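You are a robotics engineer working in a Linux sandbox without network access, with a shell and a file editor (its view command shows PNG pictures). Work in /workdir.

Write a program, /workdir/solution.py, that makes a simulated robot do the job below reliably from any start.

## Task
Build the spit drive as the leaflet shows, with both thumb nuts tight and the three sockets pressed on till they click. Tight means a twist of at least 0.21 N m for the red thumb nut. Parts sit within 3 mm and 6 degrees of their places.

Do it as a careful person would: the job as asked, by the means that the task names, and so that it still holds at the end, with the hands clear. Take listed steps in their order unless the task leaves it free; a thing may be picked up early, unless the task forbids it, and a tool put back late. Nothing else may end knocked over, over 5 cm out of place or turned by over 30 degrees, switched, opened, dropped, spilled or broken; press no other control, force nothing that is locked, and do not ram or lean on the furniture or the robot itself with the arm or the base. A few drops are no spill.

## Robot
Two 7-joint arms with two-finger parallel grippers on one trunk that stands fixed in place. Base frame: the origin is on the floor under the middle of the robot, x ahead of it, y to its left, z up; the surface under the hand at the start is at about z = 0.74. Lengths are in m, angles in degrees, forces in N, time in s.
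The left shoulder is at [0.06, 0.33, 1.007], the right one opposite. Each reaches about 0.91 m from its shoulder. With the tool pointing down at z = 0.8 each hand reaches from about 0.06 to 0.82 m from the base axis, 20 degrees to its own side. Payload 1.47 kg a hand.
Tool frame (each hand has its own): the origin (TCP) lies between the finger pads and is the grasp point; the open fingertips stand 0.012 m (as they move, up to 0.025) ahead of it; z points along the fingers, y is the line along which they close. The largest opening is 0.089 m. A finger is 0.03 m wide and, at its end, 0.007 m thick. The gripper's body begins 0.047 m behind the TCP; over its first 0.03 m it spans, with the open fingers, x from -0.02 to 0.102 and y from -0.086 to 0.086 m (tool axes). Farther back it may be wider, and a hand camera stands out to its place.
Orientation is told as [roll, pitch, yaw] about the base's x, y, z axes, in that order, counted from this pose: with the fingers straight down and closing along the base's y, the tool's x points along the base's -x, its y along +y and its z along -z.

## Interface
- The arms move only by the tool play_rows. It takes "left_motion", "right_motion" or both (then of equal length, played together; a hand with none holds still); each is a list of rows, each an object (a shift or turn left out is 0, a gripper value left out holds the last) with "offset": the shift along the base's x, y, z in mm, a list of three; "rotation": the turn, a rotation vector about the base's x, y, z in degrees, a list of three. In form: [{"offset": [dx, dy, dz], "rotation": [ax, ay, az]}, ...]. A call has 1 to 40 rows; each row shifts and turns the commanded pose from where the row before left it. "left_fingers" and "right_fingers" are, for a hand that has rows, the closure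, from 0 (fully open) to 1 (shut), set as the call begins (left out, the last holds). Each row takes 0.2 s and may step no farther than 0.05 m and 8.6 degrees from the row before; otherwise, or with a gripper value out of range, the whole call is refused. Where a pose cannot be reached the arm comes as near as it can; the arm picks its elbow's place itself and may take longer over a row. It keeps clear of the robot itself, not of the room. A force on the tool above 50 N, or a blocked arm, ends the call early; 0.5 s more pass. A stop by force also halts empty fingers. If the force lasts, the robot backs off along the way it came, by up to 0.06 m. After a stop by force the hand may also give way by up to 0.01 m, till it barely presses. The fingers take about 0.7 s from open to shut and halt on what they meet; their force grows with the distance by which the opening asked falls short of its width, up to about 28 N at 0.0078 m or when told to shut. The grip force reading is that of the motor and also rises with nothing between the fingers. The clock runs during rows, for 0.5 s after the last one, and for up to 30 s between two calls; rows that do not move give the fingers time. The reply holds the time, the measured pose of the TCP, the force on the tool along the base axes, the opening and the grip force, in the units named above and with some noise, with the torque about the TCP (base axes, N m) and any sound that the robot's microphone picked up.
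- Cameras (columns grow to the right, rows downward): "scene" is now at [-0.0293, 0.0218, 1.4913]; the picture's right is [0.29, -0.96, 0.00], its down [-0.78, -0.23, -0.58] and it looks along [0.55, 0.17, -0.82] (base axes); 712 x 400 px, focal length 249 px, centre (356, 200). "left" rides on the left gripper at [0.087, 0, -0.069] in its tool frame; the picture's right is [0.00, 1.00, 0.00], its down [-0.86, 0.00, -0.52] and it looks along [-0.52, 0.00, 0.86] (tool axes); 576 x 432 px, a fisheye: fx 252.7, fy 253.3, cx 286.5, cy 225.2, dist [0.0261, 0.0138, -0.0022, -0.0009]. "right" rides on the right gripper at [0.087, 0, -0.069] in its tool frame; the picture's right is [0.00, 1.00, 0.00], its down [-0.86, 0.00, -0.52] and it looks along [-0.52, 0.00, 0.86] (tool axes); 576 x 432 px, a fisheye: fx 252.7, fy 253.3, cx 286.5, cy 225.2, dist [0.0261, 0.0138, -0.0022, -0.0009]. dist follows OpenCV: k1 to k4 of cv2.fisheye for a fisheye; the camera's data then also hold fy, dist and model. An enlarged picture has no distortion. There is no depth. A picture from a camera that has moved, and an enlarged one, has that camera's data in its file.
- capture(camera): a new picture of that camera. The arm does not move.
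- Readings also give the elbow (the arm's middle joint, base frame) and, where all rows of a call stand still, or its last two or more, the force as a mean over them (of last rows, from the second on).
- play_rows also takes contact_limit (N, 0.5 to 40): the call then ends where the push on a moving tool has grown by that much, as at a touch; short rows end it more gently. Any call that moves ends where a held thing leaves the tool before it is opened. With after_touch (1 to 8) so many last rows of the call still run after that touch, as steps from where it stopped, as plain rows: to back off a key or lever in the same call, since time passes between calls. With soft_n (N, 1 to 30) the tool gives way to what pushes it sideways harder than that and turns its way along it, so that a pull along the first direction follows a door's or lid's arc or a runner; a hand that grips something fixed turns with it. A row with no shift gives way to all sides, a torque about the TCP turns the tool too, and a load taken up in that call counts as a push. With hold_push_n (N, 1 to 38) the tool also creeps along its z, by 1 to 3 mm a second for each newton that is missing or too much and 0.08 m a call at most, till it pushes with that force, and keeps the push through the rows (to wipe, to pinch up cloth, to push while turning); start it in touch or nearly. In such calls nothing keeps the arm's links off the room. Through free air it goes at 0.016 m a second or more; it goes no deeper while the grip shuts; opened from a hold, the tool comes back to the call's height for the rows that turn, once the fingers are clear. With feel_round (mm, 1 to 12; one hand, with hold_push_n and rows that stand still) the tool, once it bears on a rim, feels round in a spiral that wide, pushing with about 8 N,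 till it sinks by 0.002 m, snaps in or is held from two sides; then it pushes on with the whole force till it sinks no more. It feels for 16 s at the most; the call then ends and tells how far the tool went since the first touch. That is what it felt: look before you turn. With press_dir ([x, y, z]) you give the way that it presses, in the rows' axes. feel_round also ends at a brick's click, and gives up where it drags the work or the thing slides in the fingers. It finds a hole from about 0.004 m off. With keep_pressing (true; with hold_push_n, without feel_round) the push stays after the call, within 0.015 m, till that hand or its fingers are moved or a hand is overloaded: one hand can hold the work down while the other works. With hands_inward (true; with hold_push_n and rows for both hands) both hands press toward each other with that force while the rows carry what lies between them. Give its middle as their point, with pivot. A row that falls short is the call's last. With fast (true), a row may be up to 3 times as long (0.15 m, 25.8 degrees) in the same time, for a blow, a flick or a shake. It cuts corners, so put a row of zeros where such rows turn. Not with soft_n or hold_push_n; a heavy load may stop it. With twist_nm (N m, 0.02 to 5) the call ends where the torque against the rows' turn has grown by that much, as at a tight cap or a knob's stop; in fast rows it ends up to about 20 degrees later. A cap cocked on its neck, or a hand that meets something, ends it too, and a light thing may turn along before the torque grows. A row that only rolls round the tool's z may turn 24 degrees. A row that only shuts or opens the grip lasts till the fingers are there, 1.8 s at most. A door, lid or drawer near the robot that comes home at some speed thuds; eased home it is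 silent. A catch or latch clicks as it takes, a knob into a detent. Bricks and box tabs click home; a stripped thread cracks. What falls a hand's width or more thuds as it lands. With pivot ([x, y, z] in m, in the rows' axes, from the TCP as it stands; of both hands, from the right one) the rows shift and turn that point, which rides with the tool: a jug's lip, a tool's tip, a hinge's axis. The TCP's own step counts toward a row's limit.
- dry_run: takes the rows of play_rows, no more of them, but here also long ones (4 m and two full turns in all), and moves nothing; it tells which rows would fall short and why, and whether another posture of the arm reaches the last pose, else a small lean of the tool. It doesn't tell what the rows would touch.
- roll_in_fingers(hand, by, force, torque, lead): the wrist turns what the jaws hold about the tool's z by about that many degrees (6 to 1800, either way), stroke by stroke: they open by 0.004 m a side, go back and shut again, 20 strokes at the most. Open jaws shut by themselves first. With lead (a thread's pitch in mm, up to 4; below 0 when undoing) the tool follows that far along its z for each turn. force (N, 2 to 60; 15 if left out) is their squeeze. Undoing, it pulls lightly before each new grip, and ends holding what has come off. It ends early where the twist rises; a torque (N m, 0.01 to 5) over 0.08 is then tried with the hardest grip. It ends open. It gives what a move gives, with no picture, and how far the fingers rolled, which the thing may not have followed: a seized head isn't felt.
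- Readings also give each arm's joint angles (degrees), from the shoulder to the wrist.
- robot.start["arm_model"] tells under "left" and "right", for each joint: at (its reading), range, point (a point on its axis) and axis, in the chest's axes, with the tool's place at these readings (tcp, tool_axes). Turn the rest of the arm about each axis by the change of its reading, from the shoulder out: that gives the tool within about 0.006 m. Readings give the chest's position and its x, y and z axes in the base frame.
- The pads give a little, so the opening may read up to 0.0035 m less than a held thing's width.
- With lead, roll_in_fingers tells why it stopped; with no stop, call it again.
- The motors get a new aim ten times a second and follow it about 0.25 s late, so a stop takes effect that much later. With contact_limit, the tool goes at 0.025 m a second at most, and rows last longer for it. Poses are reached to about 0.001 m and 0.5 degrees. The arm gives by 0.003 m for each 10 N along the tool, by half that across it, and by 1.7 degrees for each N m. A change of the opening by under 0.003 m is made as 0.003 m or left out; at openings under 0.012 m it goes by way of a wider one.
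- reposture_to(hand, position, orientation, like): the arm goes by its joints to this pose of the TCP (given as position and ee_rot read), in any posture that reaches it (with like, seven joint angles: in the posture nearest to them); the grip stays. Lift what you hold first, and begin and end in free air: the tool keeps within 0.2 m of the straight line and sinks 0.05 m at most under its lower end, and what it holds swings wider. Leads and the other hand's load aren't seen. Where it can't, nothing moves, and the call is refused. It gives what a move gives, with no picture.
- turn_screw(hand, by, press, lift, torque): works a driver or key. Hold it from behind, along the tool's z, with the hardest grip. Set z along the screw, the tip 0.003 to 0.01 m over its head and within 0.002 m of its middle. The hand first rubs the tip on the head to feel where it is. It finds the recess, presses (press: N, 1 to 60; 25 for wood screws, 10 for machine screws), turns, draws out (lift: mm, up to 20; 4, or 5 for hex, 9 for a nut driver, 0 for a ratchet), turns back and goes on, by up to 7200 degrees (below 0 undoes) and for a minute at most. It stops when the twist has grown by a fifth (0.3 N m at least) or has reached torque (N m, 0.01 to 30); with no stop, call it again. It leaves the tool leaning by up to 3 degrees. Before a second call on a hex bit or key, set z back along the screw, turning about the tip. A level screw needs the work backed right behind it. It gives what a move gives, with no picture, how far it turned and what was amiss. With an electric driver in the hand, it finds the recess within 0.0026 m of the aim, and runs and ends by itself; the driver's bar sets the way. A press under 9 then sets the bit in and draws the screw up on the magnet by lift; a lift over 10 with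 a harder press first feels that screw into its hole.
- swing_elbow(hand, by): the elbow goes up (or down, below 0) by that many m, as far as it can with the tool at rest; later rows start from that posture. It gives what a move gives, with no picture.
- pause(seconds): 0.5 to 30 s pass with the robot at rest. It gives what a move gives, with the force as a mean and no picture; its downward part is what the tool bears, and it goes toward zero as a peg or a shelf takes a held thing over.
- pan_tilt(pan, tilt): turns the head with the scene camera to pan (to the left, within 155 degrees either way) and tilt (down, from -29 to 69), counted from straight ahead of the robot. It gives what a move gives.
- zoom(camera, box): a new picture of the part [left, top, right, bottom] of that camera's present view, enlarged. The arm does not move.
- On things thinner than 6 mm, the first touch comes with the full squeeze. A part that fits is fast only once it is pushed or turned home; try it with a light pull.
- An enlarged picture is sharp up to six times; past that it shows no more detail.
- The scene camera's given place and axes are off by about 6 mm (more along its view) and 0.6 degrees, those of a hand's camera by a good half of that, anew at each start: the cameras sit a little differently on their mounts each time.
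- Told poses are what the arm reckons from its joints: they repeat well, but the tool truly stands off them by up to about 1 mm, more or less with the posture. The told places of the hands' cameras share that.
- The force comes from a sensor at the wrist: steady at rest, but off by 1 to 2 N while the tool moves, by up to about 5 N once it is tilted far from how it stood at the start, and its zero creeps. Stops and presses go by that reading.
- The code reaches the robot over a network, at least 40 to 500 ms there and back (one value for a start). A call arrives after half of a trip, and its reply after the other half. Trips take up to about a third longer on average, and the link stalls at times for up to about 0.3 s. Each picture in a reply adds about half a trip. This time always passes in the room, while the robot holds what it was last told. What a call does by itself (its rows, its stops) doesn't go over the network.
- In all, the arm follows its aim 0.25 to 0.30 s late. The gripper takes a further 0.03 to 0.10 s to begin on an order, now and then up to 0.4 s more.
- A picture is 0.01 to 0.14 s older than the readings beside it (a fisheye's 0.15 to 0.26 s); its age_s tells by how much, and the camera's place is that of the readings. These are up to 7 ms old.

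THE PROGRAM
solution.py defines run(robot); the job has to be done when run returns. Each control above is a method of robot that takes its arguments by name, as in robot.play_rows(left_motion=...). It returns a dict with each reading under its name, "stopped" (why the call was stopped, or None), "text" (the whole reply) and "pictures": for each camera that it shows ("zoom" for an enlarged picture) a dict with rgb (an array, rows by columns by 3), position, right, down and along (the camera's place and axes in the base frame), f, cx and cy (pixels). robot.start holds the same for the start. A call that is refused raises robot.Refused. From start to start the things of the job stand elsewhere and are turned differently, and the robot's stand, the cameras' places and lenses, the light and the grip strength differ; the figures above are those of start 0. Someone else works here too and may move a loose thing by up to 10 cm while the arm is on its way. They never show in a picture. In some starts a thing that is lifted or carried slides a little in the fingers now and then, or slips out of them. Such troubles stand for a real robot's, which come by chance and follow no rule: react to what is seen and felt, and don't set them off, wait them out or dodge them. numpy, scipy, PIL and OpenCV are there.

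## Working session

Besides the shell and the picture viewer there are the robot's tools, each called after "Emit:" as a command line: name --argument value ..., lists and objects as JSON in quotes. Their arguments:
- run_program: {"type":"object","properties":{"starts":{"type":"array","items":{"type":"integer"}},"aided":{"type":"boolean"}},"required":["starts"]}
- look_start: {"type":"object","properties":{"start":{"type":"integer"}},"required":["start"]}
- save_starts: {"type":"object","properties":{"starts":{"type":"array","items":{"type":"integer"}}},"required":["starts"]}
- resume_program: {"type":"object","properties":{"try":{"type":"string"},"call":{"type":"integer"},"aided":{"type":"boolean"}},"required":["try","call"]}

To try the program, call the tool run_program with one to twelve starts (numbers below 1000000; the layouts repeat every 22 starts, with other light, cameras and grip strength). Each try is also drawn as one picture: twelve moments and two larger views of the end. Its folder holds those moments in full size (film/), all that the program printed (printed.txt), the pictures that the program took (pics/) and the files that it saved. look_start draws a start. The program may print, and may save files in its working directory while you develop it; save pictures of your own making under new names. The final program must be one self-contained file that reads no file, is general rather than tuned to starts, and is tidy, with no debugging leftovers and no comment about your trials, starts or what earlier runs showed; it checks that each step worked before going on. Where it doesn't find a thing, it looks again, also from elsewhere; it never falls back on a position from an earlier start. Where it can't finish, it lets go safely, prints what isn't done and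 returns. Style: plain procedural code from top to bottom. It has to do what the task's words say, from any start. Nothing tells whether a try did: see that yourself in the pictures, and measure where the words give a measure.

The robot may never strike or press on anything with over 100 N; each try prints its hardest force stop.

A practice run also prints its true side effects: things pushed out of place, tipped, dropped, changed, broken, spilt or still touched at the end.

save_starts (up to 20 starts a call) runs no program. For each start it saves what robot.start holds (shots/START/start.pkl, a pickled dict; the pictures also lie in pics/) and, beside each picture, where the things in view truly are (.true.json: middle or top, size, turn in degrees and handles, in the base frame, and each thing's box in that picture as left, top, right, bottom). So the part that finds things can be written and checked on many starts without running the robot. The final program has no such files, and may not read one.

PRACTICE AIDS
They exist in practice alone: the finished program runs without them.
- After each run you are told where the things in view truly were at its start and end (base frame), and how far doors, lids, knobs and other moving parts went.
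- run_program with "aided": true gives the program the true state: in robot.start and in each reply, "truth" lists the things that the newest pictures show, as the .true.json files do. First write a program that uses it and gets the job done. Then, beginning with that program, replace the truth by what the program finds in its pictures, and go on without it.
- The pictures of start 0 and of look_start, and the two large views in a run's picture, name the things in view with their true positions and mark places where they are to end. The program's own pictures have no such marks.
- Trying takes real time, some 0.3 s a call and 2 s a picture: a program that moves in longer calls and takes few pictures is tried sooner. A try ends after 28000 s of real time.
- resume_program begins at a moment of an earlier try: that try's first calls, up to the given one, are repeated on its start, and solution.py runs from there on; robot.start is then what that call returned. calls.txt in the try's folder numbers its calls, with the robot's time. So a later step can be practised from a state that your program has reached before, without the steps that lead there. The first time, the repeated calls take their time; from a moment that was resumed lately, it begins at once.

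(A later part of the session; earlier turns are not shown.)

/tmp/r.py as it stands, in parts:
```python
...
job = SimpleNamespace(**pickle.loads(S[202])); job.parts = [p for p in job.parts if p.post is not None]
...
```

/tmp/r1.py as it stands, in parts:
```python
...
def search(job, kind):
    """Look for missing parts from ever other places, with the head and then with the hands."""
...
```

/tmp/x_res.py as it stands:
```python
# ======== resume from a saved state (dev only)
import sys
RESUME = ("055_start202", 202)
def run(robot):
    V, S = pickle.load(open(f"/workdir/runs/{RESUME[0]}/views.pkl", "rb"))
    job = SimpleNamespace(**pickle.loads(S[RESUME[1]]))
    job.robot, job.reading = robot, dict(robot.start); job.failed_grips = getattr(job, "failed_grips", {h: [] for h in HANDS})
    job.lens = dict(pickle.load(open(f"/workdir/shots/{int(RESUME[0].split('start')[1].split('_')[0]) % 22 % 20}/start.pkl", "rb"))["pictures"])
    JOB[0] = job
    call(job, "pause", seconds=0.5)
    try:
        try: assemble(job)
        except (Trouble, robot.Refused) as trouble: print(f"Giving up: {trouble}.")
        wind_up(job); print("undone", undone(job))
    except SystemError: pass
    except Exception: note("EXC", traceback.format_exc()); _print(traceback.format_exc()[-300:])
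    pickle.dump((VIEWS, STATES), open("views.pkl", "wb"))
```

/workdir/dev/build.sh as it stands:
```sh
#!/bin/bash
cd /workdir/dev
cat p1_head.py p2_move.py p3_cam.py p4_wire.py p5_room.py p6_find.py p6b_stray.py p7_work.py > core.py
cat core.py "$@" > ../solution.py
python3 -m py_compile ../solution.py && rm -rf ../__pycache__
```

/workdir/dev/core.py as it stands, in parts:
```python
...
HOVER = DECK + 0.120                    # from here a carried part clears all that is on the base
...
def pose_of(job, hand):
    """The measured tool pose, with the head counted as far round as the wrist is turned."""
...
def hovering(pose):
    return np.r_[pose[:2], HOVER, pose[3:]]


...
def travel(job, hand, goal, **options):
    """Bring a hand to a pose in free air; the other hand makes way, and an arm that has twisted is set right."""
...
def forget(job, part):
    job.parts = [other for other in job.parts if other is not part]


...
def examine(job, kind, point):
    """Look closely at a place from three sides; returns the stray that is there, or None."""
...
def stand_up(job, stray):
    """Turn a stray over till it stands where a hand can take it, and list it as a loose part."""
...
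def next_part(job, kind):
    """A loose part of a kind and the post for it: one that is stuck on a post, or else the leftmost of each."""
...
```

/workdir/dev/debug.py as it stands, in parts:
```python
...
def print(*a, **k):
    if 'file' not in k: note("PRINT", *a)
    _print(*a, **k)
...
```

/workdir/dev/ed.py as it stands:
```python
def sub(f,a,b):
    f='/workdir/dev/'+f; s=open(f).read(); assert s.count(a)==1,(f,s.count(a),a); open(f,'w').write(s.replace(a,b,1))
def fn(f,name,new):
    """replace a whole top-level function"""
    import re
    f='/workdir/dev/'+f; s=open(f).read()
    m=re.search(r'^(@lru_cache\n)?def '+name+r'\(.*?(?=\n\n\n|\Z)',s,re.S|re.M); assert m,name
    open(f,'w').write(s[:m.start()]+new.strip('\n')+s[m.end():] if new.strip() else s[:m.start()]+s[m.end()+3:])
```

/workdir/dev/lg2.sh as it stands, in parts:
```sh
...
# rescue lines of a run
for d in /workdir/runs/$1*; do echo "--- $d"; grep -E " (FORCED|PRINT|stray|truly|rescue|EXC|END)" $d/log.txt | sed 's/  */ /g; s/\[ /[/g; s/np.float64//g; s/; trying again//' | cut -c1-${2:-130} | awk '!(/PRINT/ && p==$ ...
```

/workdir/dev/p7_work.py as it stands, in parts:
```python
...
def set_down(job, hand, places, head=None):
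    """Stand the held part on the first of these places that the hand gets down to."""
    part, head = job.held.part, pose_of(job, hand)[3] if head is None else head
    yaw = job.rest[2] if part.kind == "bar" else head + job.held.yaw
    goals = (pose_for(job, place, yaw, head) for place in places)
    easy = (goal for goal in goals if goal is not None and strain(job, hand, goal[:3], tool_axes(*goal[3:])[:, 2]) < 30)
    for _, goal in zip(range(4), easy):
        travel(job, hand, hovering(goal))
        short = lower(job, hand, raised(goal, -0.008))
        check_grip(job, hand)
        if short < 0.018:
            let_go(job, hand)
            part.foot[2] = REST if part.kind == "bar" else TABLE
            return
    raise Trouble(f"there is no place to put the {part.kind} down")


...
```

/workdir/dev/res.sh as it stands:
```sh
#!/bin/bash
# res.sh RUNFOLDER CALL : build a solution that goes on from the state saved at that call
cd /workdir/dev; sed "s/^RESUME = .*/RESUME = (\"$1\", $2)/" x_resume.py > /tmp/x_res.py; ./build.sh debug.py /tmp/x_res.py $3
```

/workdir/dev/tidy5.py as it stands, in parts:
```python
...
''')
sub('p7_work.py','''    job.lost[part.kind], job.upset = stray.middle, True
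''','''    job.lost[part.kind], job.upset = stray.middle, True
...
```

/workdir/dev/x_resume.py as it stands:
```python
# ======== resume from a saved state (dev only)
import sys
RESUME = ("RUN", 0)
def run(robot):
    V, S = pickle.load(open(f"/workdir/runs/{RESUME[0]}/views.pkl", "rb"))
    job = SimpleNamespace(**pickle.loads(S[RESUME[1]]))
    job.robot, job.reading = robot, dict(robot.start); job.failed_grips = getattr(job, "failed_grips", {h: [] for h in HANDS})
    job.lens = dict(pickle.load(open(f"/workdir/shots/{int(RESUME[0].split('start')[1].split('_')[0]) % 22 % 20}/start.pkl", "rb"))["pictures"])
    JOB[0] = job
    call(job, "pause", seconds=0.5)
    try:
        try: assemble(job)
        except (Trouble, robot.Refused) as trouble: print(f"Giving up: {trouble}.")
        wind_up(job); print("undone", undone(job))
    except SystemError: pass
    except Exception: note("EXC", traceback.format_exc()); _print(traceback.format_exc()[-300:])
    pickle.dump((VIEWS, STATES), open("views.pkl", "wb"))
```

Emit:
run_program --starts '[160,161,162,163,164,165,166,167]' --aided true

```text
start 160: the program ran to its end; ended at 1930 s after 754 calls; force stops 0; side effects: none; picture: runs/058_start160/film.png
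truly, at the start (base frame, m): large brass gear middle [0.769, 0.205, 0.763], turned 53.0 degrees; large brass gear middle [0.492, 0.335, 0.763], turned -119.0 degrees; large brass gear middle [0.72, 0.363, 0.763], turned 63.0 degrees; small white gear middle [0.874, -0.288, 0.752], turned 65.0 degrees; spacer sleeve middle [0.642, 0.526, 0.753], turned -152.0 degrees; small white gear middle [0.638, -0.333, 0.752], turned -23.0 degrees; spacer sleeve middle [0.624, 0.444, 0.753], turned 25.0 degrees; blue bearing bar middle [0.55, -0.038, 0.758], turned -82.0 degrees; red thumb nut middle [0.715, -0.181, 0.749], turned 97.0 degrees; red thumb nut middle [0.761, -0.022, 0.749], turned 51.0 degrees; black spit socket middle [0.727, -0.425, 0.756], turned -149.0 degrees; black spit socket middle [0.463, -0.129, 0.756], turned -110.0 degrees; black spit socket middle [0.543, -0.284, 0.756], turned -104.0 degrees; bar rest middle [0.55, -0.038, 0.747], turned -82.0 degrees
truly, at the end (base frame, m): large brass gear middle [0.675, -0.053, 0.813], turned 38.0 degrees; large brass gear middle [0.675, 0.06, 0.813], turned -144.0 degrees; large brass gear middle [0.675, 0.173, 0.813], turned 54.0 degrees; small white gear middle [0.675, 0.116, 0.802], turned 75.0 degrees; spacer sleeve middle [0.675, -0.118, 0.803], turned 54.0 degrees; small white gear middle [0.675, 0.003, 0.802], turned -16.0 degrees; spacer sleeve middle [0.675, 0.238, 0.803], turned 13.0 degrees; blue bearing bar middle [0.675, 0.061, 0.82], turned -90.0 degrees; red thumb nut middle [0.675, 0.238, 0.833], turned -166.0 degrees; red thumb nut middle [0.675, -0.118, 0.833], turned -120.0 degrees; black spit socket middle [0.675, -0.053, 0.841], turned -90.0 degrees; black spit socket middle [0.675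, 0.173, 0.841], turned -90.0 degrees; black spit socket middle [0.675, 0.06, 0.841], turned -91.0 degrees
the brass gear slipped out of the fingers; trying again
the white gear slipped out of the fingers; trying again
the fingers did not get the sleeve; trying again
the sleeve is not where it was; trying again
the sleeve slipped out of the fingers; trying again
the thumb nut slipped out of the fingers; trying again
Standing a stray thumb nut where a hand can take it.
Standing a stray thumb nut where a hand can take it.
Standing a stray thumb nut where a hand can take it.
the thumb nut slipped out of the fingers; trying again
Standing a stray thumb nut where a hand can take it.
the socket slipped out of the fingers; trying again
The spit drive is built.

start 161: the program ran to its end; ended at 1501 s after 619 calls; force stops 1, the hardest at 55 N; side effects: none; picture: runs/058_start161/film.png
truly, at the start (base frame, m): large brass gear middle [0.734, 0.102, 0.763], turned -67.0 degrees; large brass gear middle [0.528, 0.456, 0.763], turned 139.0 degrees; large brass gear middle [0.478, 0.325, 0.763], turned -128.0 degrees; small white gear middle [0.753, -0.017, 0.752], turned 152.0 degrees; spacer sleeve middle [0.403, 0.423, 0.753], turned -71.0 degrees; small white gear middle [0.548, -0.184, 0.752], turned 173.0 degrees; spacer sleeve middle [0.723, 0.309, 0.753], turned -22.0 degrees; blue bearing bar middle [0.465, 0.06, 0.758], turned -90.0 degrees; red thumb nut middle [0.394, -0.027, 0.749], turned 147.0 degrees; red thumb nut middle [0.514, -0.33, 0.749], turned -20.0 degrees; black spit socket middle [0.48, -0.217, 0.756], turned -121.0 degrees; black spit socket middle [0.611, -0.237, 0.756], turned 109.0 degrees; black spit socket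 middle [0.76, -0.114, 0.756], turned 13.0 degrees; bar rest middle [0.465, 0.06, 0.747], turned -90.0 degrees
truly, at the end (base frame, m): large brass gear middle [0.625, -0.054, 0.813], turned -73.0 degrees; large brass gear middle [0.625, 0.173, 0.813], turned 125.0 degrees; large brass gear middle [0.625, 0.06, 0.813], turned -145.0 degrees; small white gear middle [0.625, 0.116, 0.802], turned 167.0 degrees; spacer sleeve middle [0.626, 0.238, 0.803], turned -49.0 degrees; small white gear middle [0.625, 0.003, 0.802], turned -161.0 degrees; spacer sleeve middle [0.625, -0.119, 0.803], turned -146.0 degrees; blue bearing bar middle [0.626, 0.06, 0.82], turned -90.0 degrees; red thumb nut middle [0.625, 0.238, 0.833], turned -167.0 degrees; red thumb nut middle [0.625, -0.118, 0.833], turned 7.0 degrees; black spit socket middle [0.625, 0.06, 0.841], turned -89.0 degrees; black spit socket middle [0.625, -0.054, 0.841], turned 90.0 degrees; black spit socket middle [0.625, 0.173, 0.841], turned 91.0 degrees
the white gear slipped out of the fingers; trying again
the sleeve slipped out of the fingers; trying again
the thumb nut slipped out of the fingers; trying again
Standing a stray thumb nut where a hand can take it.
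the socket slipped out of the fingers; trying again
Standing a stray socket where a hand can take it.
Standing a stray socket where a hand can take it.
The spit drive is built.

start 162: the program ran to its end; ended at 1709 s after 644 calls; force stops 0; side effects: none; picture: runs/058_start162/film.png
truly, at the start (base frame, m): large brass gear middle [0.623, 0.276, 0.763], turned -46.0 degrees; large brass gear middle [0.607, 0.488, 0.763], turned 17.0 degrees; large brass gear middle [0.406, 0.276, 0.763], turned -137.0 degrees; small white gear middle [0.645, -0.349, 0.752], turned 63.0 degrees; spacer sleeve middle [0.515, 0.466, 0.753], turned -105.0 degrees; small white gear middle [0.642, -0.222, 0.752], turned -30.0 degrees; spacer sleeve middle [0.383, 0.034, 0.753], turned -129.0 degrees; blue bearing bar middle [0.485, -0.031, 0.758], turned -91.0 degrees; red thumb nut middle [0.377, -0.325, 0.749], turned -2.0 degrees; red thumb nut middle [0.553, -0.525, 0.749], turned 85.0 degrees; black spit socket middle [0.466, -0.297, 0.756], turned 92.0 degrees; black spit socket middle [0.691, -0.471, 0.756], turned -157.0 degrees; black spit socket middle [0.534, -0.357, 0.756], turned 148.0 degrees; bar rest middle [0.485, -0.031, 0.747], turned -91.0 degrees
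truly, at the end (base frame, m): large brass gear middle [0.575, -0.103, 0.813], turned -74.0 degrees; large brass gear middle [0.575, 0.123, 0.813], turned 0.0 degrees; large brass gear middle [0.575, 0.01, 0.813], turned -145.0 degrees; small white gear middle [0.575, -0.046, 0.802], turned 77.0 degrees; spacer sleeve middle [0.575, 0.188, 0.803], turned -114.0 degrees; small white gear middle [0.575, 0.067, 0.802], turned -75.0 degrees; spacer sleeve middle [0.575, -0.168, 0.803], turned -128.0 degrees; blue bearing bar middle [0.575, 0.01, 0.82], turned -90.0 degrees; red thumb nut middle [0.575, 0.188, 0.833], turned 36.0 degrees; red thumb nut middle [0.575, -0.168, 0.833], turned 171.0 degrees; black spit socket middle [0.575, 0.123, 0.841], turned 90.0 degrees; black spit socket middle [0.575, -0.103, 0.841], turned -91.0 degrees; black spit socket middle [0.575, 0.01, 0.841], turned 179.0 degrees
the white gear slipped out of the fingers; trying again
Standing a stray white gear where a hand can take it.
the sleeve slipped out of the fingers; trying again
the thumb nut slipped out of the fingers; trying again
Standing a stray thumb nut where a hand can take it.
the thumb nut slipped out of the fingers; trying again
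the socket slipped out of the fingers; trying again
The spit drive is built.

start 163: the program ran to its end; ended at 1734 s after 663 calls; force stops 0; side effects: none; picture: runs/058_start163/film.png
truly, at the start (base frame, m): large brass gear middle [0.542, 0.525, 0.763], turned -55.0 degrees; large brass gear middle [0.732, 0.392, 0.763], turned 71.0 degrees; large brass gear middle [0.518, 0.333, 0.763], turned 156.0 degrees; small white gear middle [0.727, -0.056, 0.752], turned 98.0 degrees; spacer sleeve middle [0.582, 0.427, 0.753], turned 175.0 degrees; small white gear middle [0.456, -0.174, 0.752], turned -109.0 degrees; spacer sleeve middle [0.459, 0.522, 0.753], turned 177.0 degrees; blue bearing bar middle [0.518, 0.071, 0.758], turned -83.0 degrees; red thumb nut middle [0.657, -0.174, 0.749], turned -174.0 degrees; red thumb nut middle [0.583, -0.311, 0.749], turned -155.0 degrees; black spit socket middle [0.54, -0.237, 0.756], turned -82.0 degrees; black spit socket middle [0.616, -0.386, 0.756], turned -7.0 degrees; black spit socket middle [0.404, 0.075, 0.756], turned -69.0 degrees; bar rest middle [0.518, 0.071, 0.747], turned -83.0 degrees
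truly, at the end (base frame, m): large brass gear middle [0.625, 0.224, 0.813], turned -71.0 degrees; large brass gear middle [0.625, 0.11, 0.813], turned 55.0 degrees; large brass gear middle [0.625, -0.003, 0.813], turned 126.0 degrees; small white gear middle [0.625, 0.167, 0.802], turned 135.0 degrees; spacer sleeve middle [0.625, 0.288, 0.803], turned -158.0 degrees; small white gear middle [0.625, 0.054, 0.802], turned -107.0 degrees; spacer sleeve middle [0.625, -0.068, 0.803], turned -106.0 degrees; blue bearing bar middle [0.625, 0.11, 0.82], turned -90.0 degrees; red thumb nut middle [0.625, 0.288, 0.833], turned -105.0 degrees; red thumb nut middle [0.625, -0.068, 0.833], turned 160.0 degrees; black spit socket middle [0.625, 0.11, 0.841], turned -90.0 degrees; black spit socket middle [0.625, -0.003, 0.841], turned -90.0 degrees; black spit socket middle [0.625, 0.224, 0.841], turned -91.0 degrees
the white gear slipped out of the fingers; trying again
the sleeve slipped out of the fingers; trying again
the thumb nut slipped out of the fingers; trying again
the thumb nut slipped out of the fingers; trying again
Standing a stray thumb nut where a hand can take it.
Standing a stray thumb nut where a hand can take it.
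the socket slipped out of the fingers; trying again
Standing a stray socket where a hand can take it.
The spit drive is built.

start 164: the program ran to its end; ended at 1702 s after 633 calls; force stops 2, the hardest at 50 N; side effects: none; picture: runs/058_start164/film.png
truly, at the start (base frame, m): large brass gear middle [0.509, 0.282, 0.763], turned 159.0 degrees; large brass gear middle [0.661, 0.379, 0.763], turned -144.0 degrees; large brass gear middle [0.682, 0.071, 0.763], turned -112.0 degrees; small white gear middle [0.637, -0.301, 0.752], turned -125.0 degrees; spacer sleeve middle [0.543, 0.38, 0.753], turned -3.0 degrees; small white gear middle [0.39, -0.284, 0.752], turned -11.0 degrees; spacer sleeve middle [0.409, 0.371, 0.753], turned -117.0 degrees; blue bearing bar middle [0.49, -0.028, 0.758], turned -99.0 degrees; red thumb nut middle [0.667, -0.47, 0.749], turned 129.0 degrees; red thumb nut middle [0.667, -0.173, 0.749], turned -44.0 degrees; black spit socket middle [0.543, -0.34, 0.756], turned 177.0 degrees; black spit socket middle [0.543, -0.273, 0.756], turned -109.0 degrees; black spit socket middle [0.752, -0.385, 0.756], turned -116.0 degrees; bar rest middle [0.49, -0.028, 0.747], turned -99.0 degrees
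truly, at the end (base frame, m): large brass gear middle [0.575, 0.01, 0.813], turned 123.0 degrees; large brass gear middle [0.575, 0.123, 0.813], turned -165.0 degrees; large brass gear middle [0.575, -0.103, 0.813], turned -112.0 degrees; small white gear middle [0.575, -0.047, 0.802], turned -98.0 degrees; spacer sleeve middle [0.575, 0.187, 0.803], turned 33.0 degrees; small white gear middle [0.575, 0.066, 0.802], turned -11.0 degrees; spacer sleeve middle [0.575, -0.168, 0.803], turned 126.0 degrees; blue bearing bar middle [0.576, 0.01, 0.82], turned -90.0 degrees; red thumb nut middle [0.575, -0.168, 0.833], turned 149.0 degrees; red thumb nut middle [0.575, 0.188, 0.833], turned 76.0 degrees; black spit socket middle [0.575, 0.01, 0.841], turned -180.0 degrees; black spit socket middle [0.575, 0.123, 0.841], turned 1.0 degrees; black spit socket middle [0.575, -0.103, 0.841], turned -90.0 degrees
the fingers did not get the brass gear; trying again
the brass gear is not where it was; trying again
the white gear slipped out of the fingers; trying again
the sleeve slipped out of the fingers; trying again
the thumb nut slipped out of the fingers; trying again
Standing a stray thumb nut where a hand can take it.
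the thumb nut slipped out of the fingers; trying again
Standing a stray thumb nut where a hand can take it.
the socket slipped out of the fingers; trying again
The spit drive is built.

start 165: the program ran to its end; ended at 2086 s after 770 calls; force stops 1, the hardest at 50 N; side effects: none; picture: runs/058_start165/film.png
truly, at the start (base frame, m): large brass gear middle [0.582, 0.209, 0.763], turned 130.0 degrees; large brass gear middle [0.517, 0.596, 0.763], turned -85.0 degrees; large brass gear middle [0.331, 0.529, 0.763], turned -139.0 degrees; small white gear middle [0.552, -0.077, 0.752], turned 118.0 degrees; spacer sleeve middle [0.567, 0.45, 0.753], turned -161.0 degrees; small white gear middle [0.384, -0.217, 0.752], turned -30.0 degrees; spacer sleeve middle [0.318, 0.353, 0.753], turned 147.0 degrees; blue bearing bar middle [0.289, 0.099, 0.758], turned -89.0 degrees; red thumb nut middle [0.586, 0.081, 0.749], turned 10.0 degrees; red thumb nut middle [0.402, -0.355, 0.749], turned 39.0 degrees; black spit socket middle [0.379, -0.132, 0.756], turned -14.0 degrees; black spit socket middle [0.636, -0.142, 0.756], turned 132.0 degrees; black spit socket middle [0.403, -0.037, 0.756], turned -123.0 degrees; bar rest middle [0.289, 0.099, 0.747], turned -89.0 degrees
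truly, at the end (base frame, m): large brass gear middle [0.475, 0.047, 0.813], turned 108.0 degrees; large brass gear middle [0.475, 0.273, 0.813], turned -108.0 degrees; large brass gear middle [0.475, 0.16, 0.813], turned 179.0 degrees; small white gear middle [0.475, 0.216, 0.802], turned 134.0 degrees; spacer sleeve middle [0.475, 0.338, 0.803], turned -125.0 degrees; small white gear middle [0.475, 0.103, 0.802], turned 136.0 degrees; spacer sleeve middle [0.475, -0.018, 0.803], turned -132.0 degrees; blue bearing bar middle [0.474, 0.16, 0.82], turned -90.0 degrees; red thumb nut middle [0.475, 0.338, 0.833], turned -161.0 degrees; red thumb nut middle [0.475, -0.018, 0.833], turned 84.0 degrees; black spit socket middle [0.475, 0.273, 0.841], turned 0.0 degrees; black spit socket middle [0.475, 0.16, 0.841], turned 180.0 degrees; black spit socket middle [0.475, 0.047, 0.841], turned 0.0 degrees
the white gear slipped out of the fingers; trying again
Standing a stray white gear where a hand can take it.
the right hand was stopped on its way: stopped in row 7 (right hand): the arm was blocked; the commanded pose is now the measured one; trying again
Standing a stray white gear where a hand can take it.
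the sleeve slipped out of the fingers; trying again
Standing a stray sleeve where a hand can take it.
the thumb nut slipped out of the fingers; trying again
Standing a stray thumb nut where a hand can take it.
Standing a stray thumb nut where a hand can take it.
the thumb nut slipped out of the fingers; trying again
Standing a stray thumb nut where a hand can take it.
the socket slipped out of the fingers; trying again
Standing a stray socket where a hand can take it.
Standing a stray socket where a hand can take it.
The spit drive is built.

start 166: the program ran to its end; ended at 1357 s after 565 calls; force stops 1, the hardest at 50 N; side effects: none; picture: runs/058_start166/film.png
truly, at the start (base frame, m): large brass gear middle [0.618, 0.482, 0.763], turned 68.0 degrees; large brass gear middle [0.71, 0.186, 0.763], turned 34.0 degrees; large brass gear middle [0.596, 0.323, 0.763], turned 111.0 degrees; small white gear middle [0.768, 0.032, 0.752], turned -116.0 degrees; spacer sleeve middle [0.734, 0.32, 0.753], turned 82.0 degrees; small white gear middle [0.67, -0.347, 0.752], turned -31.0 degrees; spacer sleeve middle [0.525, 0.024, 0.753], turned 100.0 degrees; blue bearing bar middle [0.454, -0.077, 0.758], turned -90.0 degrees; red thumb nut middle [0.702, -0.178, 0.749], turned -93.0 degrees; red thumb nut middle [0.492, -0.335, 0.749], turned 60.0 degrees; black spit socket middle [0.51, -0.394, 0.756], turned 2.0 degrees; black spit socket middle [0.553, -0.487, 0.756], turned 34.0 degrees; black spit socket middle [0.854, -0.274, 0.756], turned 105.0 degrees; bar rest middle [0.454, -0.077, 0.747], turned -90.0 degrees
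truly, at the end (base frame, m): large brass gear middle [0.625, 0.123, 0.813], turned 37.0 degrees; large brass gear middle [0.625, -0.103, 0.813], turned -126.0 degrees; large brass gear middle [0.625, 0.01, 0.813], turned 91.0 degrees; small white gear middle [0.625, 0.067, 0.802], turned -14.0 degrees; spacer sleeve middle [0.625, 0.188, 0.803], turned 171.0 degrees; small white gear middle [0.625, -0.047, 0.802], turned -14.0 degrees; spacer sleeve middle [0.625, -0.168, 0.803], turned 157.0 degrees; blue bearing bar middle [0.624, 0.01, 0.82], turned -90.0 degrees; red thumb nut middle [0.625, 0.188, 0.833], turned 29.0 degrees; red thumb nut middle [0.625, -0.168, 0.833], turned 67.0 degrees; black spit socket middle [0.625, 0.01, 0.841], turned 0.0 degrees; black spit socket middle [0.625, -0.103, 0.841], turned 91.0 degrees; black spit socket middle [0.625, 0.123, 0.841], turned 91.0 degrees
the white gear slipped out of the fingers; trying again
the thumb nut slipped out of the fingers; trying again
the fingers did not get the thumb nut; trying again
the thumb nut is not where it was; trying again
the thumb nut slipped out of the fingers; trying again
The spit drive is built.

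start 167: the program ran to its end; ended at 1838 s after 717 calls; force stops 1, the hardest at 50 N; side effects: none; picture: runs/058_start167/film.png
truly, at the start (base frame, m): large brass gear middle [0.578, 0.093, 0.763], turned -76.0 degrees; large brass gear middle [0.5, 0.307, 0.763], turned -53.0 degrees; large brass gear middle [0.374, 0.167, 0.763], turned -177.0 degrees; small white gear middle [0.569, -0.173, 0.752], turned 109.0 degrees; spacer sleeve middle [0.285, 0.17, 0.753], turned 94.0 degrees; small white gear middle [0.416, -0.386, 0.752], turned -161.0 degrees; spacer sleeve middle [0.354, 0.296, 0.753], turned 30.0 degrees; blue bearing bar middle [0.332, -0.093, 0.758], turned -95.0 degrees; red thumb nut middle [0.622, -0.369, 0.749], turned -149.0 degrees; red thumb nut middle [0.522, -0.258, 0.749], turned -34.0 degrees; black spit socket middle [0.243, -0.058, 0.756], turned 66.0 degrees; black spit socket middle [0.623, -0.289, 0.756], turned -82.0 degrees; black spit socket middle [0.507, -0.377, 0.756], turned -112.0 degrees; bar rest middle [0.332, -0.093, 0.747], turned -95.0 degrees; leaflet middle [0.76, 0.05, 0.873], turned -94.0 degrees
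truly, at the end (base frame, m): large brass gear middle [0.475, -0.153, 0.813], turned -91.0 degrees; large brass gear middle [0.475, 0.073, 0.813], turned -74.0 degrees; large brass gear middle [0.475, -0.04, 0.813], turned 179.0 degrees; small white gear middle [0.475, 0.016, 0.802], turned 136.0 degrees; spacer sleeve middle [0.475, -0.218, 0.803], turned -3.0 degrees; small white gear middle [0.475, -0.097, 0.802], turned -131.0 degrees; spacer sleeve middle [0.475, 0.138, 0.803], turned 84.0 degrees; blue bearing bar middle [0.475, -0.04, 0.82], turned -90.0 degrees; red thumb nut middle [0.475, -0.218, 0.833], turned -121.0 degrees; red thumb nut middle [0.475, 0.138, 0.833], turned -161.0 degrees; black spit socket middle [0.475, 0.073, 0.841], turned 91.0 degrees; black spit socket middle [0.475, -0.04, 0.841], turned -90.0 degrees; black spit socket middle [0.475, -0.153, 0.841], turned -90.0 degrees
the white gear slipped out of the fingers; trying again
the sleeve slipped out of the fingers; trying again
Standing a stray sleeve where a hand can take it.
the thumb nut slipped out of the fingers; trying again
Standing a stray thumb nut where a hand can take it.
the thumb nut slipped out of the fingers; trying again
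the socket slipped out of the fingers; trying again
Standing a stray socket where a hand can take it.
the right hand was stopped on its way: the arm does not reach there; trying again
Standing a stray socket where a hand can take it.
The spit drive is built.
```

```bash
cd /workdir; cp dev/final_v2.py solution.py; for s in 165 167; do echo "=== $s"; n=$(grep -n "was stopped on its way" runs/058_start$s/log.txt | head -1 | cut -d: -f1); sed -n "$((n-14)),$((n+8))p" runs/058_start$s/log.txt | sed 's/  */ /g' | cut -c1-210; done
```

```text
=== 165
#162 354s stray white gear 3 [333.2 -17.5 761.006] [-0.601 0.331 -0.727] 0.75
#162 354s truly [([0.33, -0.015, 0.755], 135)]
#162 354s PRINT Standing a stray white gear where a hand can take it.
#162 354s rescue right [ 0.348 -0.021 0.783 166.16 0. ] [0. 0. 0.01] 60.00 0.07 0.18 110.15
#163 366s . play r 32 {'right_fingers': 0.22} [348.7 -20.7 910. 166.2 -0. ] F [0.0, -0.3, 0.1] w 0.07 J [ -9 -8 55 132 8 53 -126] 
#164 367s . play r 3 {} [347. -20.1 820.6 166.1 0.1] F [0.0, 0.2, 0.0] w 0.07 J [ -11 10 58 138 -13 38 -109] 
#165 369s . play r 1 {'contact_limit': 5} [348.1 -22.1 792.6 166.1 0. ] F [-0.1, -0.3, 0.4] w 0.07 J [ -6 15 52 138 -22 35 -103] 
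#166 371s . play r 1 {'contact_limit': 5} [348.2 -21.2 783. 166. 0. ] F [0.0, -0.2, 0.3] w 0.07 J [ -5 17 50 138 -24 34 -101] 
#167 372s . play r 1 {'contact_limit': 5} [348. -21.5 782.9 166.5 0.2] F [-0.2, -0.2, 0.3] w 0.07 J [ -5 17 50 138 -24 33 -102] 
#168 373s . play r 1 {'contact_limit': 5} [348. -20.7 782.7 166. 0. ] F [0.4, 0.0, 0.6] w 0.07 J [ -5 17 50 138 -24 33 -101] 
#169 375s . play r 1 {'right_fingers': 1.0} [347.4 -20.5 782.5 166. 0. ] F [-0.1, -0.1, 0.6] w 0.05 J [ -5 17 50 138 -24 33 -101] 
#170 376s . play r 1 {} [348.1 -21.6 792.9 166. -0.1] F [-0.2, 0.0, 0.1] w 0.05 J [ -6 15 52 138 -22 34 -103] 
#171 386s . play r 40 {} [ 477.2 -199.4 808.3 -49.3 50.3] F [0.2, 1.0, 0.4] w 0.05 J [ 88 57 -54 108 169 -38 -74] 
#172 388s . play r 7 {} [ 496.1 -218.2 809. -77.3 56.7] F [0.0, 0.8, 0.5] w 0.05 J [ 62 66 -37 78 162 -68 -55] ['stopped in row 7 (right hand): the arm was blocked; the commanded pose is now the measured one']
#172 388s PRINT the right hand was stopped on its way: stopped in row 7 (right hand): the arm was blocked; the commanded pose is now the measured one; trying again
#173 389s . play r 8 {} [ 497.4 -216.6 808.2 -77.1 56.5] F [0.1, 0.7, 0.6] w 0.05 J [ 61 67 -37 78 162 -68 -55] ['stopped in row 3 (right hand): the arm was blocked (forearm on something outside); the commanded
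#174 391s . play r 2 {'contact_limit': 5} [ 499.1 -215.5 807. -77.1 56.2] F [0.1, 0.8, 0.6] w 0.05 J [ 61 67 -37 78 162 -68 -55] ['stopped in row 1 (right hand): the arm was blocked; the commanded pose is now t
#175 392s . play r 1 {'right_fingers': 0.35} [ 499.1 -215.4 807. -77.1 56.2] F [0.1, 0.8, 0.9] w 0.06 J [ 61 67 -37 78 162 -68 -55] 
#176 394s . play r 6 {} [ 498.8 -215.8 909.7 -77.2 56.2] F [0.1, 1.0, 0.8] w 0.06 J [ 59 53 -34 80 154 -76 -59] 
#177 398s . play r 12 {} [ 250.6 -560. 1050.5 -19.9 0.2] F [0.3, -0.2, 0.4] w 0.06 J [ 58 -51 -60 115 137 -95 -154] 
#178 402s . repo r 0 {'hand': 'right'} [ 250.1 -559.7 1050. -19.8 0. ] F [-0.1, -0.3, 0.3] w 0.06 J [-48 -36 -2 135 -1 81 -29] 
#179 406s . play l 14 {'left_fingers': 0.0} [ 469.5 171. 1179.8 0.1 36.5] F [-0.2, -0.3, 0.3] w 0.09 J [-33 -46 40 124 28 58 -1] 
#181 406s fixture leaflet [685.625 168.375 739.25 83.733] [689.75 171.75 735.125 83.733] 0.97
=== 167
#527 1458s . play l 26 {} [ 248.7 559.6 1049.3 20. -0.1] F [0.1, -0.2, 0.5] w 0.09 J [-45 -36 -4 135 -2 81 -28] 
#528 1459s . repo l 0 {'hand': 'left'} [ 250. 560.1 1049.8 19.8 -0.1] F [-0.2, 0.3, 0.5] w 0.09 J [-48 -36 -2 135 -1 81 -29] 
#529 1464s . play r 24 {'right_fingers': 0.47} [305. 2. 911.3 165.7 -0.3] F [0.5, 0.5, -0.2] w 0.05 J [ 22 -8 31 134 4 53 -116] 
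#530 1466s . play r 3 {} [305.3 0.4 824.3 165.8 0.3] F [0.3, 0.4, -0.1] w 0.05 J [ 22 3 31 140 -2 37 -111] 
#531 1468s . play r 2 {'contact_limit': 5} [305.9 1.3 776.9 165.8 -0.2] F [0.5, 0.3, -0.3] w 0.05 J [ 24 12 29 141 -12 29 -104] 
#532 1470s . play r 1 {'contact_limit': 5} [305.1 0.7 766.7 165.9 0.3] F [0.5, 0.5, -0.1] w 0.05 J [ 24 13 28 141 -13 28 -103] 
#533 1471s . play r 1 {'contact_limit': 5} [306.4 0.8 768. 165.8 -0.3] F [0.8, 0.5, 0.0] w 0.05 J [ 24 13 28 141 -14 28 -102] 
#534 1472s . play r 1 {'contact_limit': 5} [305. 1.9 766.9 165.4 0.3] F [0.8, 0.7, 0.2] w 0.05 J [ 24 14 28 141 -13 28 -103] 
#535 1473s . play r 1 {'contact_limit': 5} [306.1 0.5 766.9 165.8 -0.2] F [0.8, 0.5, 0.3] w 0.05 J [ 24 13 28 141 -14 28 -102] 
#536 1474s . play r 1 {'right_fingers': 1.0} [306.1 0.6 766.9 165.8 -0.2] F [1.1, 0.2, 0.0] w 0.03 J [ 24 13 28 141 -14 28 -102] 
#537 1475s . play r 1 {} [304.9 1.3 776.9 165.9 0.1] F [0.8, 0.3, -0.5] w 0.03 J [ 23 12 29 141 -11 30 -104] 
#538 1484s . play r 40 {} [ 341.3 -161.6 809. -49.4 50.3] F [1.0, -0.2, 0.2] w 0.03 J [-76 -47 136 122 160 -46 -49] 
#539 1488s . play r 21 {} [ 509.9 -193.8 885. -90.1 59.8] F [0.6, -0.4, 0.8] w 0.03 J [-128 -77 131 47 175 -95 -66] 
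#540 1490s . play r 9 {} [ 507.2 -194.9 916.9 -89.6 59.8] F [0.8, -0.2, 0.5] w 0.03 J [-126 -72 130 50 173 -95 -68] 
#540 1490s PRINT the right hand was stopped on its way: the arm does not reach there; trying again
#541 1492s . play r 9 {} [ 522.1 -202.9 885. -89.2 59.2] F [0.8, -0.3, 0.6] w 0.03 J [-130 -77 131 45 174 -94 -67] 
#542 1493s . play r 8 {} [ 520.4 -204.1 916.2 -89.1 59.3] F [0.7, -0.2, 0.7] w 0.03 J [-129 -73 131 47 172 -95 -69] 
#543 1494s . play r 2 {} [ 520.1 -203.7 886. -89.1 59.3] F [1.1, -0.5, 1.0] w 0.03 J [-129 -76 132 46 174 -94 -67] 
#544 1497s . play r 4 {'contact_limit': 5} [ 520.3 -204.4 836.4 -89.1 59.3] F [0.8, -0.7, 1.2] w 0.03 J [-133 -80 143 44 166 -92 -59] ['stopped in row 2 (right hand): the force on the tool changed by as much as
#545 1498s . play r 1 {'right_fingers': 0.59} [ 520.9 -204.3 836.7 -89. 59.3] F [3.4, -0.6, 0.8] w 0.04 J [-133 -80 143 44 166 -93 -59] 
#546 1500s . play r 5 {} [ 520.2 -203.9 910.1 -89.2 59.3] F [0.9, -0.3, 0.7] w 0.04 J [-132 -71 141 47 164 -95 -64] 
#547 1503s . play r 12 {} [ 249.6 -560.5 1049.9 -19.7 0.1] F [0.5, 0.3, 0.0] w 0.04 J [-122 51 120 115 138 -95 -155] 
#548 1509s . repo r 0 {'hand': 'right'} [ 249.4 -560.3 1050.2 -20.1 0.3] F [0.9, 0.2, -0.1] w 0.04 J [-49 -36 -1 135 -1 80 -30] 
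```

```bash
cd /workdir; for d in runs/058_*; do echo "--- $d"; grep -E " (stray|truly|rescue) " $d/log.txt | grep -v PRINT | sed 's/  */ /g; s/\[ /[/g' | awk '{ if ($3=="rescue") printf "   -> %s turn %s cost %s\n", $4, $(NF-3), $NF; else if ($3=="truly") {printf "%s tilt %s", $1, $NF; printf "\n"} }' | tr -d '\n' | sed 's/)\]/ /g'; echo; done | cut -c1-900
```

```text
--- runs/058_start160
#108 tilt 0 #186 tilt 0 #249 tilt 0 #291 tilt 0 #396 tilt 180    -> right turn -60.00 cost 130.55#416 tilt []   -> right turn -80.00 cost 105.02#434 tilt 90    -> right turn 90.00 cost 1.78#455 tilt 0 #500 tilt 0    -> right turn 1.01 cost 4.55#518 tilt 0 #713 tilt 0 
--- runs/058_start161
#149 tilt 0 #234 tilt 0 #333 tilt 90    -> left turn 90.00 cost -0.82#351 tilt 0 #450 tilt 90    -> left turn 30.00 cost 48.75#472 tilt 90    -> left turn 90.00 cost -12.73#493 tilt 0 
--- runs/058_start162
#150 tilt 46    -> left turn -44.56 cost -13.25#169 tilt 0 #248 tilt 0 #389 tilt 90    -> right turn 90.00 cost 1.52#407 tilt 0 #448 tilt 0 #518 tilt 0 
--- runs/058_start163
#149 tilt 0 #233 tilt 0 #327 tilt 0 #401 tilt 180    -> left turn -80.00 cost 105.12#425 tilt 90    -> left turn 90.00 cost 1.47#443 tilt 0 #601 tilt 90    -> right turn 60.00 cost 65.87#622 tilt 0 
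--- runs/058_start164
#150 tilt 0 #225 tilt 0 #249 tilt 0 #333 tilt 90    -> left turn -70.00 cost 3.50#352 tilt 0 #386 tilt 180    -> left turn 70.00 cost 100.50#406 tilt 0 #499 tilt 0 
--- runs/058_start165
#162 tilt 135    -> right turn 60.00 cost 110.15#205 tilt 135    -> right turn 90.00 cost 19.96#226 tilt 0 #304 tilt 0    -> left turn 0.00 cost -9.80#325 tilt 0 #394 tilt []   -> left turn 70.00 cost 97.57#415 tilt 90    -> left turn 90.00 cost -0.26#436 tilt 0 #476 tilt 90    -> left turn 90.00 cost 0.33#497 tilt 0 #601 tilt 90    -> right turn 0 cost 88.38#622 tilt 90    -> right turn 89.18 cost -8.62#643 tilt 0 
--- runs/058_start166
#149 tilt 0 #313 tilt 0 #335 tilt 0 #374 tilt 0 
--- runs/058_start167
#151 tilt 0 #238 tilt 90    -> left turn 80.00 cost 5.14#258 tilt 180 #284 tilt []#372 tilt 90    -> left turn 60.00 cost 12.69#391 tilt 0 #458 tilt 0 #526 tilt 90    -> right turn 60.00 cost 18.59#572 tilt 90    -> right turn 90.00 cost -7.70#593 tilt 0 
```

```bash
cd /workdir/dev; python3 - <<'E'
from ed import sub
sub("p7_work.py", '''    for _, goal in zip(range(4), easy):
        travel(job, hand, hovering(goal))
''', '''    for _, goal in zip(range(4), easy):
        tilt = max(pose_of(job, hand)[4], 0)
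        if goal[4] > tilt + 20:   # turn first: a wrist that swings round while it tilts may flip over
            travel(job, hand, np.r_[goal[:2], HOVER, goal[3], tilt])
        travel(job, hand, hovering(goal))
''')
E
grep -n "== move_part" ../runs/058_start165/log.txt | sed -n 3,6p; grep -n "== move_part" ../runs/058_start167/log.txt | tail -5; grep -E "^#(52[4-6]) " ../runs/058_start167/log.txt | sed 's/  */ /g' | cut -c1-160; sed -n 160,163p ../runs/058_start165/calls.txt; sed -n 525,529p ../runs/058_start167/calls.txt
```

```text
78:#82 172s == move_part brass gear 0
99:#99 203s == move_part white gear 0
122:#116 234s == move_part white gear 0
237:#234 556s == move_part white gear -50
492:#458 1148s == move_part thumb nut -50
525:#485 1348s == move_part socket 0
632:#593 1630s == move_part socket -50
678:#631 1709s == move_part socket -50
728:#674 1772s == move_part socket -50
#525 1447s . play l 36 {'left_fingers': 0.0} [ 277.7 5. 909.6 -186. -10.1] F [-0.2, 0.3, 0.5] w 0.09 J [ 30 -17 29 144 0 44 -127] 
#526 1447s stray socket 3 [310.3 -0.2 754. ] [-0.969 0.246 0.017] 0.73
#526 1447s truly [([0.31, 0.001, 0.753], 90)]
#526 1447s PRINT Standing a stray socket where a hand can take it.
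#526 1447s rescue right [ 0.305 0.001 0.767 165.76 0. ] [0. 0. 0.01] 60.00 0.05 0.00 18.59
160 345.7 s zoom
161 354.0 s play_rows
162 354.3 s zoom
163 365.8 s play_rows
525 1447.0 s play_rows
526 1447.2 s zoom
527 1457.9 s play_rows
528 1458.9 s reposture_to
529 1464.5 s play_rows
```

```bash
cd /workdir/dev; cat > x_again.py <<'E'
# ======== go on from a logged close look at a stray (dev only)
def assemble(job):
    kind, busy, point = AGAIN
    job.busy, job.base, job.upset = busy, job.bases[busy], True
    forget(job, next_part(job, kind)[0])
    stand_up(job, examine(job, kind, np.array(point)))
    raise SystemError
E
(echo 'AGAIN = ("white gear", "right", [0.333, -0.017, 0.76])'; cat x_again.py) > /tmp/xa.py; grep -E "^#(161) " ../runs/058_start165/log.txt | sed 's/  */ /g' | cut -c1-100; ./res.sh 058_start165 116 /tmp/xa.py
```

```text
#161 354s . play r 36 {'right_fingers': 0.0} [338.7 -50. 910.3 -84.5 -10. ] F [-0.2, -0.2, 0.3] w 0.
```

Emit:
resume_program --try "058_start165" --call 162 --aided true

```text
start 165: the program ran to its end; ended at 444 s after 30 calls; force stops 0; side effects: none; picture: runs/059_start165/film.png
truly, at the start (base frame, m): large brass gear middle [0.582, 0.209, 0.763], turned 130.0 degrees; large brass gear middle [0.517, 0.596, 0.763], turned -85.0 degrees; large brass gear middle [0.331, 0.529, 0.763], turned -139.0 degrees; small white gear middle [0.552, -0.077, 0.752], turned 118.0 degrees; spacer sleeve middle [0.567, 0.45, 0.753], turned -161.0 degrees; small white gear middle [0.384, -0.217, 0.752], turned -30.0 degrees; spacer sleeve middle [0.318, 0.353, 0.753], turned 147.0 degrees; blue bearing bar middle [0.289, 0.099, 0.758], turned -89.0 degrees; red thumb nut middle [0.586, 0.081,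 0.749], turned 10.0 degrees; red thumb nut middle [0.402, -0.355, 0.749], turned 39.0 degrees; black spit socket middle [0.379, -0.132, 0.756], turned -14.0 degrees; black spit socket middle [0.636, -0.142, 0.756], turned 132.0 degrees; black spit socket middle [0.403, -0.037, 0.756], turned -123.0 degrees; bar rest middle [0.289, 0.099, 0.747], turned -89.0 degrees
truly, at the end (base frame, m): large brass gear middle [0.475, 0.047, 0.813], turned 107.0 degrees; large brass gear middle [0.475, 0.273, 0.813], turned -108.0 degrees; large brass gear middle [0.475, 0.16, 0.813], turned 179.0 degrees; small white gear middle [0.475, 0.216, 0.802], turned 134.0 degrees; spacer sleeve middle [0.567, 0.45, 0.753], turned -161.0 degrees; small white gear middle [0.505, -0.239, 0.752], turned -73.0 degrees; spacer sleeve middle [0.318, 0.353, 0.753], turned 147.0 degrees; blue bearing bar middle [0.289, 0.099, 0.758], turned -89.0 degrees; red thumb nut middle [0.586, 0.081, 0.749], turned 10.0 degrees; red thumb nut middle [0.402, -0.355, 0.749], turned 39.0 degrees; black spit socket middle [0.379, -0.132, 0.756], turned -14.0 degrees; black spit socket middle [0.636, -0.142, 0.756], turned 132.0 degrees; black spit socket middle [0.403, -0.037, 0.756], turned -123.0 degrees
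Standing a stray white gear where a hand can take it.
```

```bash
cd /workdir/dev; (echo 'AGAIN = ("socket", "left", [0.31, 0.0, 0.754])'; cat x_again.py) > /tmp/xa.py; ./res.sh 058_start167 485 /tmp/xa.py
```

```text
(no output)
```

Emit:
resume_program --try "058_start167" --call 526 --aided true

```text
start 167: the program ran to its end; ended at 1541 s after 31 calls; force stops 0; side effects: none; picture: runs/060_start167/film.png
truly, at the start (base frame, m): large brass gear middle [0.578, 0.093, 0.763], turned -76.0 degrees; large brass gear middle [0.5, 0.307, 0.763], turned -53.0 degrees; large brass gear middle [0.374, 0.167, 0.763], turned -177.0 degrees; small white gear middle [0.569, -0.173, 0.752], turned 109.0 degrees; spacer sleeve middle [0.285, 0.17, 0.753], turned 94.0 degrees; small white gear middle [0.416, -0.386, 0.752], turned -161.0 degrees; spacer sleeve middle [0.354, 0.296, 0.753], turned 30.0 degrees; blue bearing bar middle [0.332, -0.093, 0.758], turned -95.0 degrees; red thumb nut middle [0.622, -0.369, 0.749], turned -149.0 degrees; red thumb nut middle [0.522, -0.258, 0.749], turned -34.0 degrees; black spit socket middle [0.243, -0.058, 0.756], turned 66.0 degrees; black spit socket middle [0.623, -0.289, 0.756], turned -82.0 degrees; black spit socket middle [0.507, -0.377, 0.756], turned -112.0 degrees; bar rest middle [0.332, -0.093, 0.747], turned -95.0 degrees; leaflet middle [0.76, 0.05, 0.873], turned -94.0 degrees
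truly, at the end (base frame, m): large brass gear middle [0.475, -0.153, 0.813], turned -91.0 degrees; large brass gear middle [0.475, 0.073, 0.813], turned -73.0 degrees; large brass gear middle [0.475, -0.04, 0.813], turned 179.0 degrees; small white gear middle [0.475, 0.016, 0.802], turned 136.0 degrees; spacer sleeve middle [0.475, -0.218, 0.803], turned -3.0 degrees; small white gear middle [0.475, -0.097, 0.802], turned -131.0 degrees; spacer sleeve middle [0.475, 0.138, 0.803], turned 84.0 degrees; blue bearing bar middle [0.475, -0.04, 0.82], turned -90.0 degrees; red thumb nut middle [0.475, -0.218, 0.833], turned -121.0 degrees; red thumb nut middle [0.475, 0.138, 0.833], turned -161.0 degrees; black spit socket middle [0.595, -0.184, 0.756], turned 153.0 degrees; black spit socket middle [0.623, -0.289, 0.756], turned -82.0 degrees; black spit socket middle [0.507, -0.377, 0.756], turned -112.0 degrees; bar rest middle [0.332, -0.094, 0.747], turned -95.0 degrees; leaflet middle [0.76, 0.05, 0.873], turned -94.0 degrees
Standing a stray socket where a hand can take it.
```

```bash
cd /workdir; cp dev/final_v2.py solution.py; for d in $(ls -d runs/* | tail -2); do echo "--- $d"; grep -E -A4 "fingers': 1.0| (PRINT|stray|rescue|EXC)" $d/log.txt | grep -vE "fingers': 0|^--" | sed 's/  */ /g' | cut -c1-170 | head -34; done
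```

```text
--- runs/059_start165
#7 374s stray white gear 3 [333.5 -17. 760.881] [-0.612 0.333 -0.717] 0.77
#7 374s PRINT Standing a stray white gear where a hand can take it.
#7 374s rescue right [ 0.343 -0.019 0.783 166.466 0. ] [0. 0. 0.01] 60.00 0.07 0.18 93.08
#9 387s . play r 3 {} [343.2 -19.3 821. 166.5 -0.1] F [0.0, -0.2, 0.2] w 0.07 J [ -13 10 60 138 -14 38 -109] 
#10 389s . play r 1 {'contact_limit': 5} [343.2 -19.7 791.9 166.5 -0.1] F [-0.1, -0.3, 0.5] w 0.07 J [ -8 16 54 138 -23 34 -102] 
#11 391s . play r 1 {'contact_limit': 5} [342.6 -19.5 782.4 166.5 -0.1] F [0.0, -0.2, 0.4] w 0.07 J [ -6 17 52 138 -25 33 -100] 
#15 396s . play r 1 {'right_fingers': 1.0} [344. -19.5 782.6 166.1 -0.1] F [-0.2, -0.1, 0.5] w 0.05 J [ -6 17 52 138 -25 33 -100] 
#16 397s . play r 1 {} [342.5 -19.3 792.3 166.6 -0.1] F [0.0, -0.3, 0.1] w 0.05 J [ -8 16 54 138 -23 34 -102] 
#17 407s . play r 40 {} [ 479.6 -204.2 830.1 -54.3 -0.3] F [-0.2, -0.2, 0.3] w 0.05 J [-14 7 31 134 -5 39 75] 
#18 409s . play r 6 {} [ 502.2 -234.6 829.9 -90. 0. ] F [-0.7, -0.6, 0.4] w 0.05 J [-17 10 29 131 -8 40 108] 
#19 412s . play r 12 {} [ 499.9 -235.1 806.1 -90.1 60. ] F [0.2, 0.4, 0.8] w 0.05 J [ 18 39 20 105 -54 92 155] 
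#30 443s stray white gear 3 [ 504.451 -239.607 745. ] [-0.023 -0.005 1. ] 0.73
--- runs/060_start167
#7 1466s stray socket 3 [310. -0.5 754. ] [-0.97 0.241 0.015] 0.71
#7 1466s PRINT Standing a stray socket where a hand can take it.
#7 1466s rescue right [ 0.305 0.001 0.767 166.037 0. ] [0. 0. 0.01] 60.00 0.05 0.00 18.73
#8 1477s . play l 26 {} [ 249.5 560.7 1049.5 20. 0. ] F [-0.2, 0.3, 0.6] w 0.09 J [-43 -36 -5 135 -3 81 -27] 
#9 1478s . repo l 0 {'hand': 'left'} [ 249.9 560.2 1049.8 19.9 0. ] F [0.0, 0.5, 0.8] w 0.09 J [-47 -36 -2 135 -2 81 -29] 
#11 1485s . play r 3 {} [305.1 0.5 824.3 165.9 0.1] F [0.3, 0.5, 0.0] w 0.05 J [ 22 3 32 140 -3 37 -110] 
#16 1492s . play r 1 {'right_fingers': 1.0} [305.1 0.7 767.1 165.9 0.1] F [0.9, 0.2, -0.1] w 0.03 J [ 24 13 28 141 -13 28 -103] 
#17 1493s . play r 1 {} [305.3 -0.2 776.3 165.9 0.1] F [1.0, 0.5, -0.5] w 0.03 J [ 23 12 29 141 -12 29 -104] 
#18 1502s . play r 40 {} [580.5 -91.6 810.5 41.4 0.1] F [0.7, 0.5, -0.1] w 0.03 J [ 26 30 -2 103 2 47 -18] 
#19 1508s . play r 24 {} [ 599.4 -187.9 810.1 -89.8 -0.1] F [0.7, 0.1, 0.1] w 0.03 J [ 38 30 -26 106 18 47 93] 
#20 1511s . play r 13 {} [ 600.5 -191.1 809.2 -90. 60.2] F [0.8, -0.2, 0.8] w 0.03 J [ 60 64 -43 75 -14 82 122] 
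#31 1541s stray socket 3 [ 596.884 -182.923 756.5 ] [0. 0. 1.] 0.77
```

```bash
cd /workdir; grep -c "blocked" runs/05[3-9]_*/log.txt runs/060*/log.txt 2>/dev/null | grep -v ":0"; python3 - <<'E'
import glob,re
for f in sorted(glob.glob('/workdir/runs/05[358]_*/log.txt')):
    n=0; first=None
    for l in open(f):
        m=re.search(r"J \[([^\]]*)\]",l)
        if m:
            J=[int(x) for x in m.group(1).split()]
            if J[5]<10: n+=1; first=first or l.split()[0]
    if n: print(f.split('/')[-2], 'calls with J6<10:', n, first)
E
cd dev; ./build.sh debug.py x_slip.py
```

```text
runs/058_start165/log.txt:4
053_start133 calls with J6<10: 4 #287
053_start136 calls with J6<10: 3 #261
053_start138 calls with J6<10: 6 #115
053_start150 calls with J6<10: 14 #61
053_start151 calls with J6<10: 2 #261
058_start160 calls with J6<10: 4 #152
058_start161 calls with J6<10: 8 #461
058_start162 calls with J6<10: 11 #152
058_start163 calls with J6<10: 9 #404
058_start165 calls with J6<10: 7 #171
058_start167 calls with J6<10: 10 #538
```

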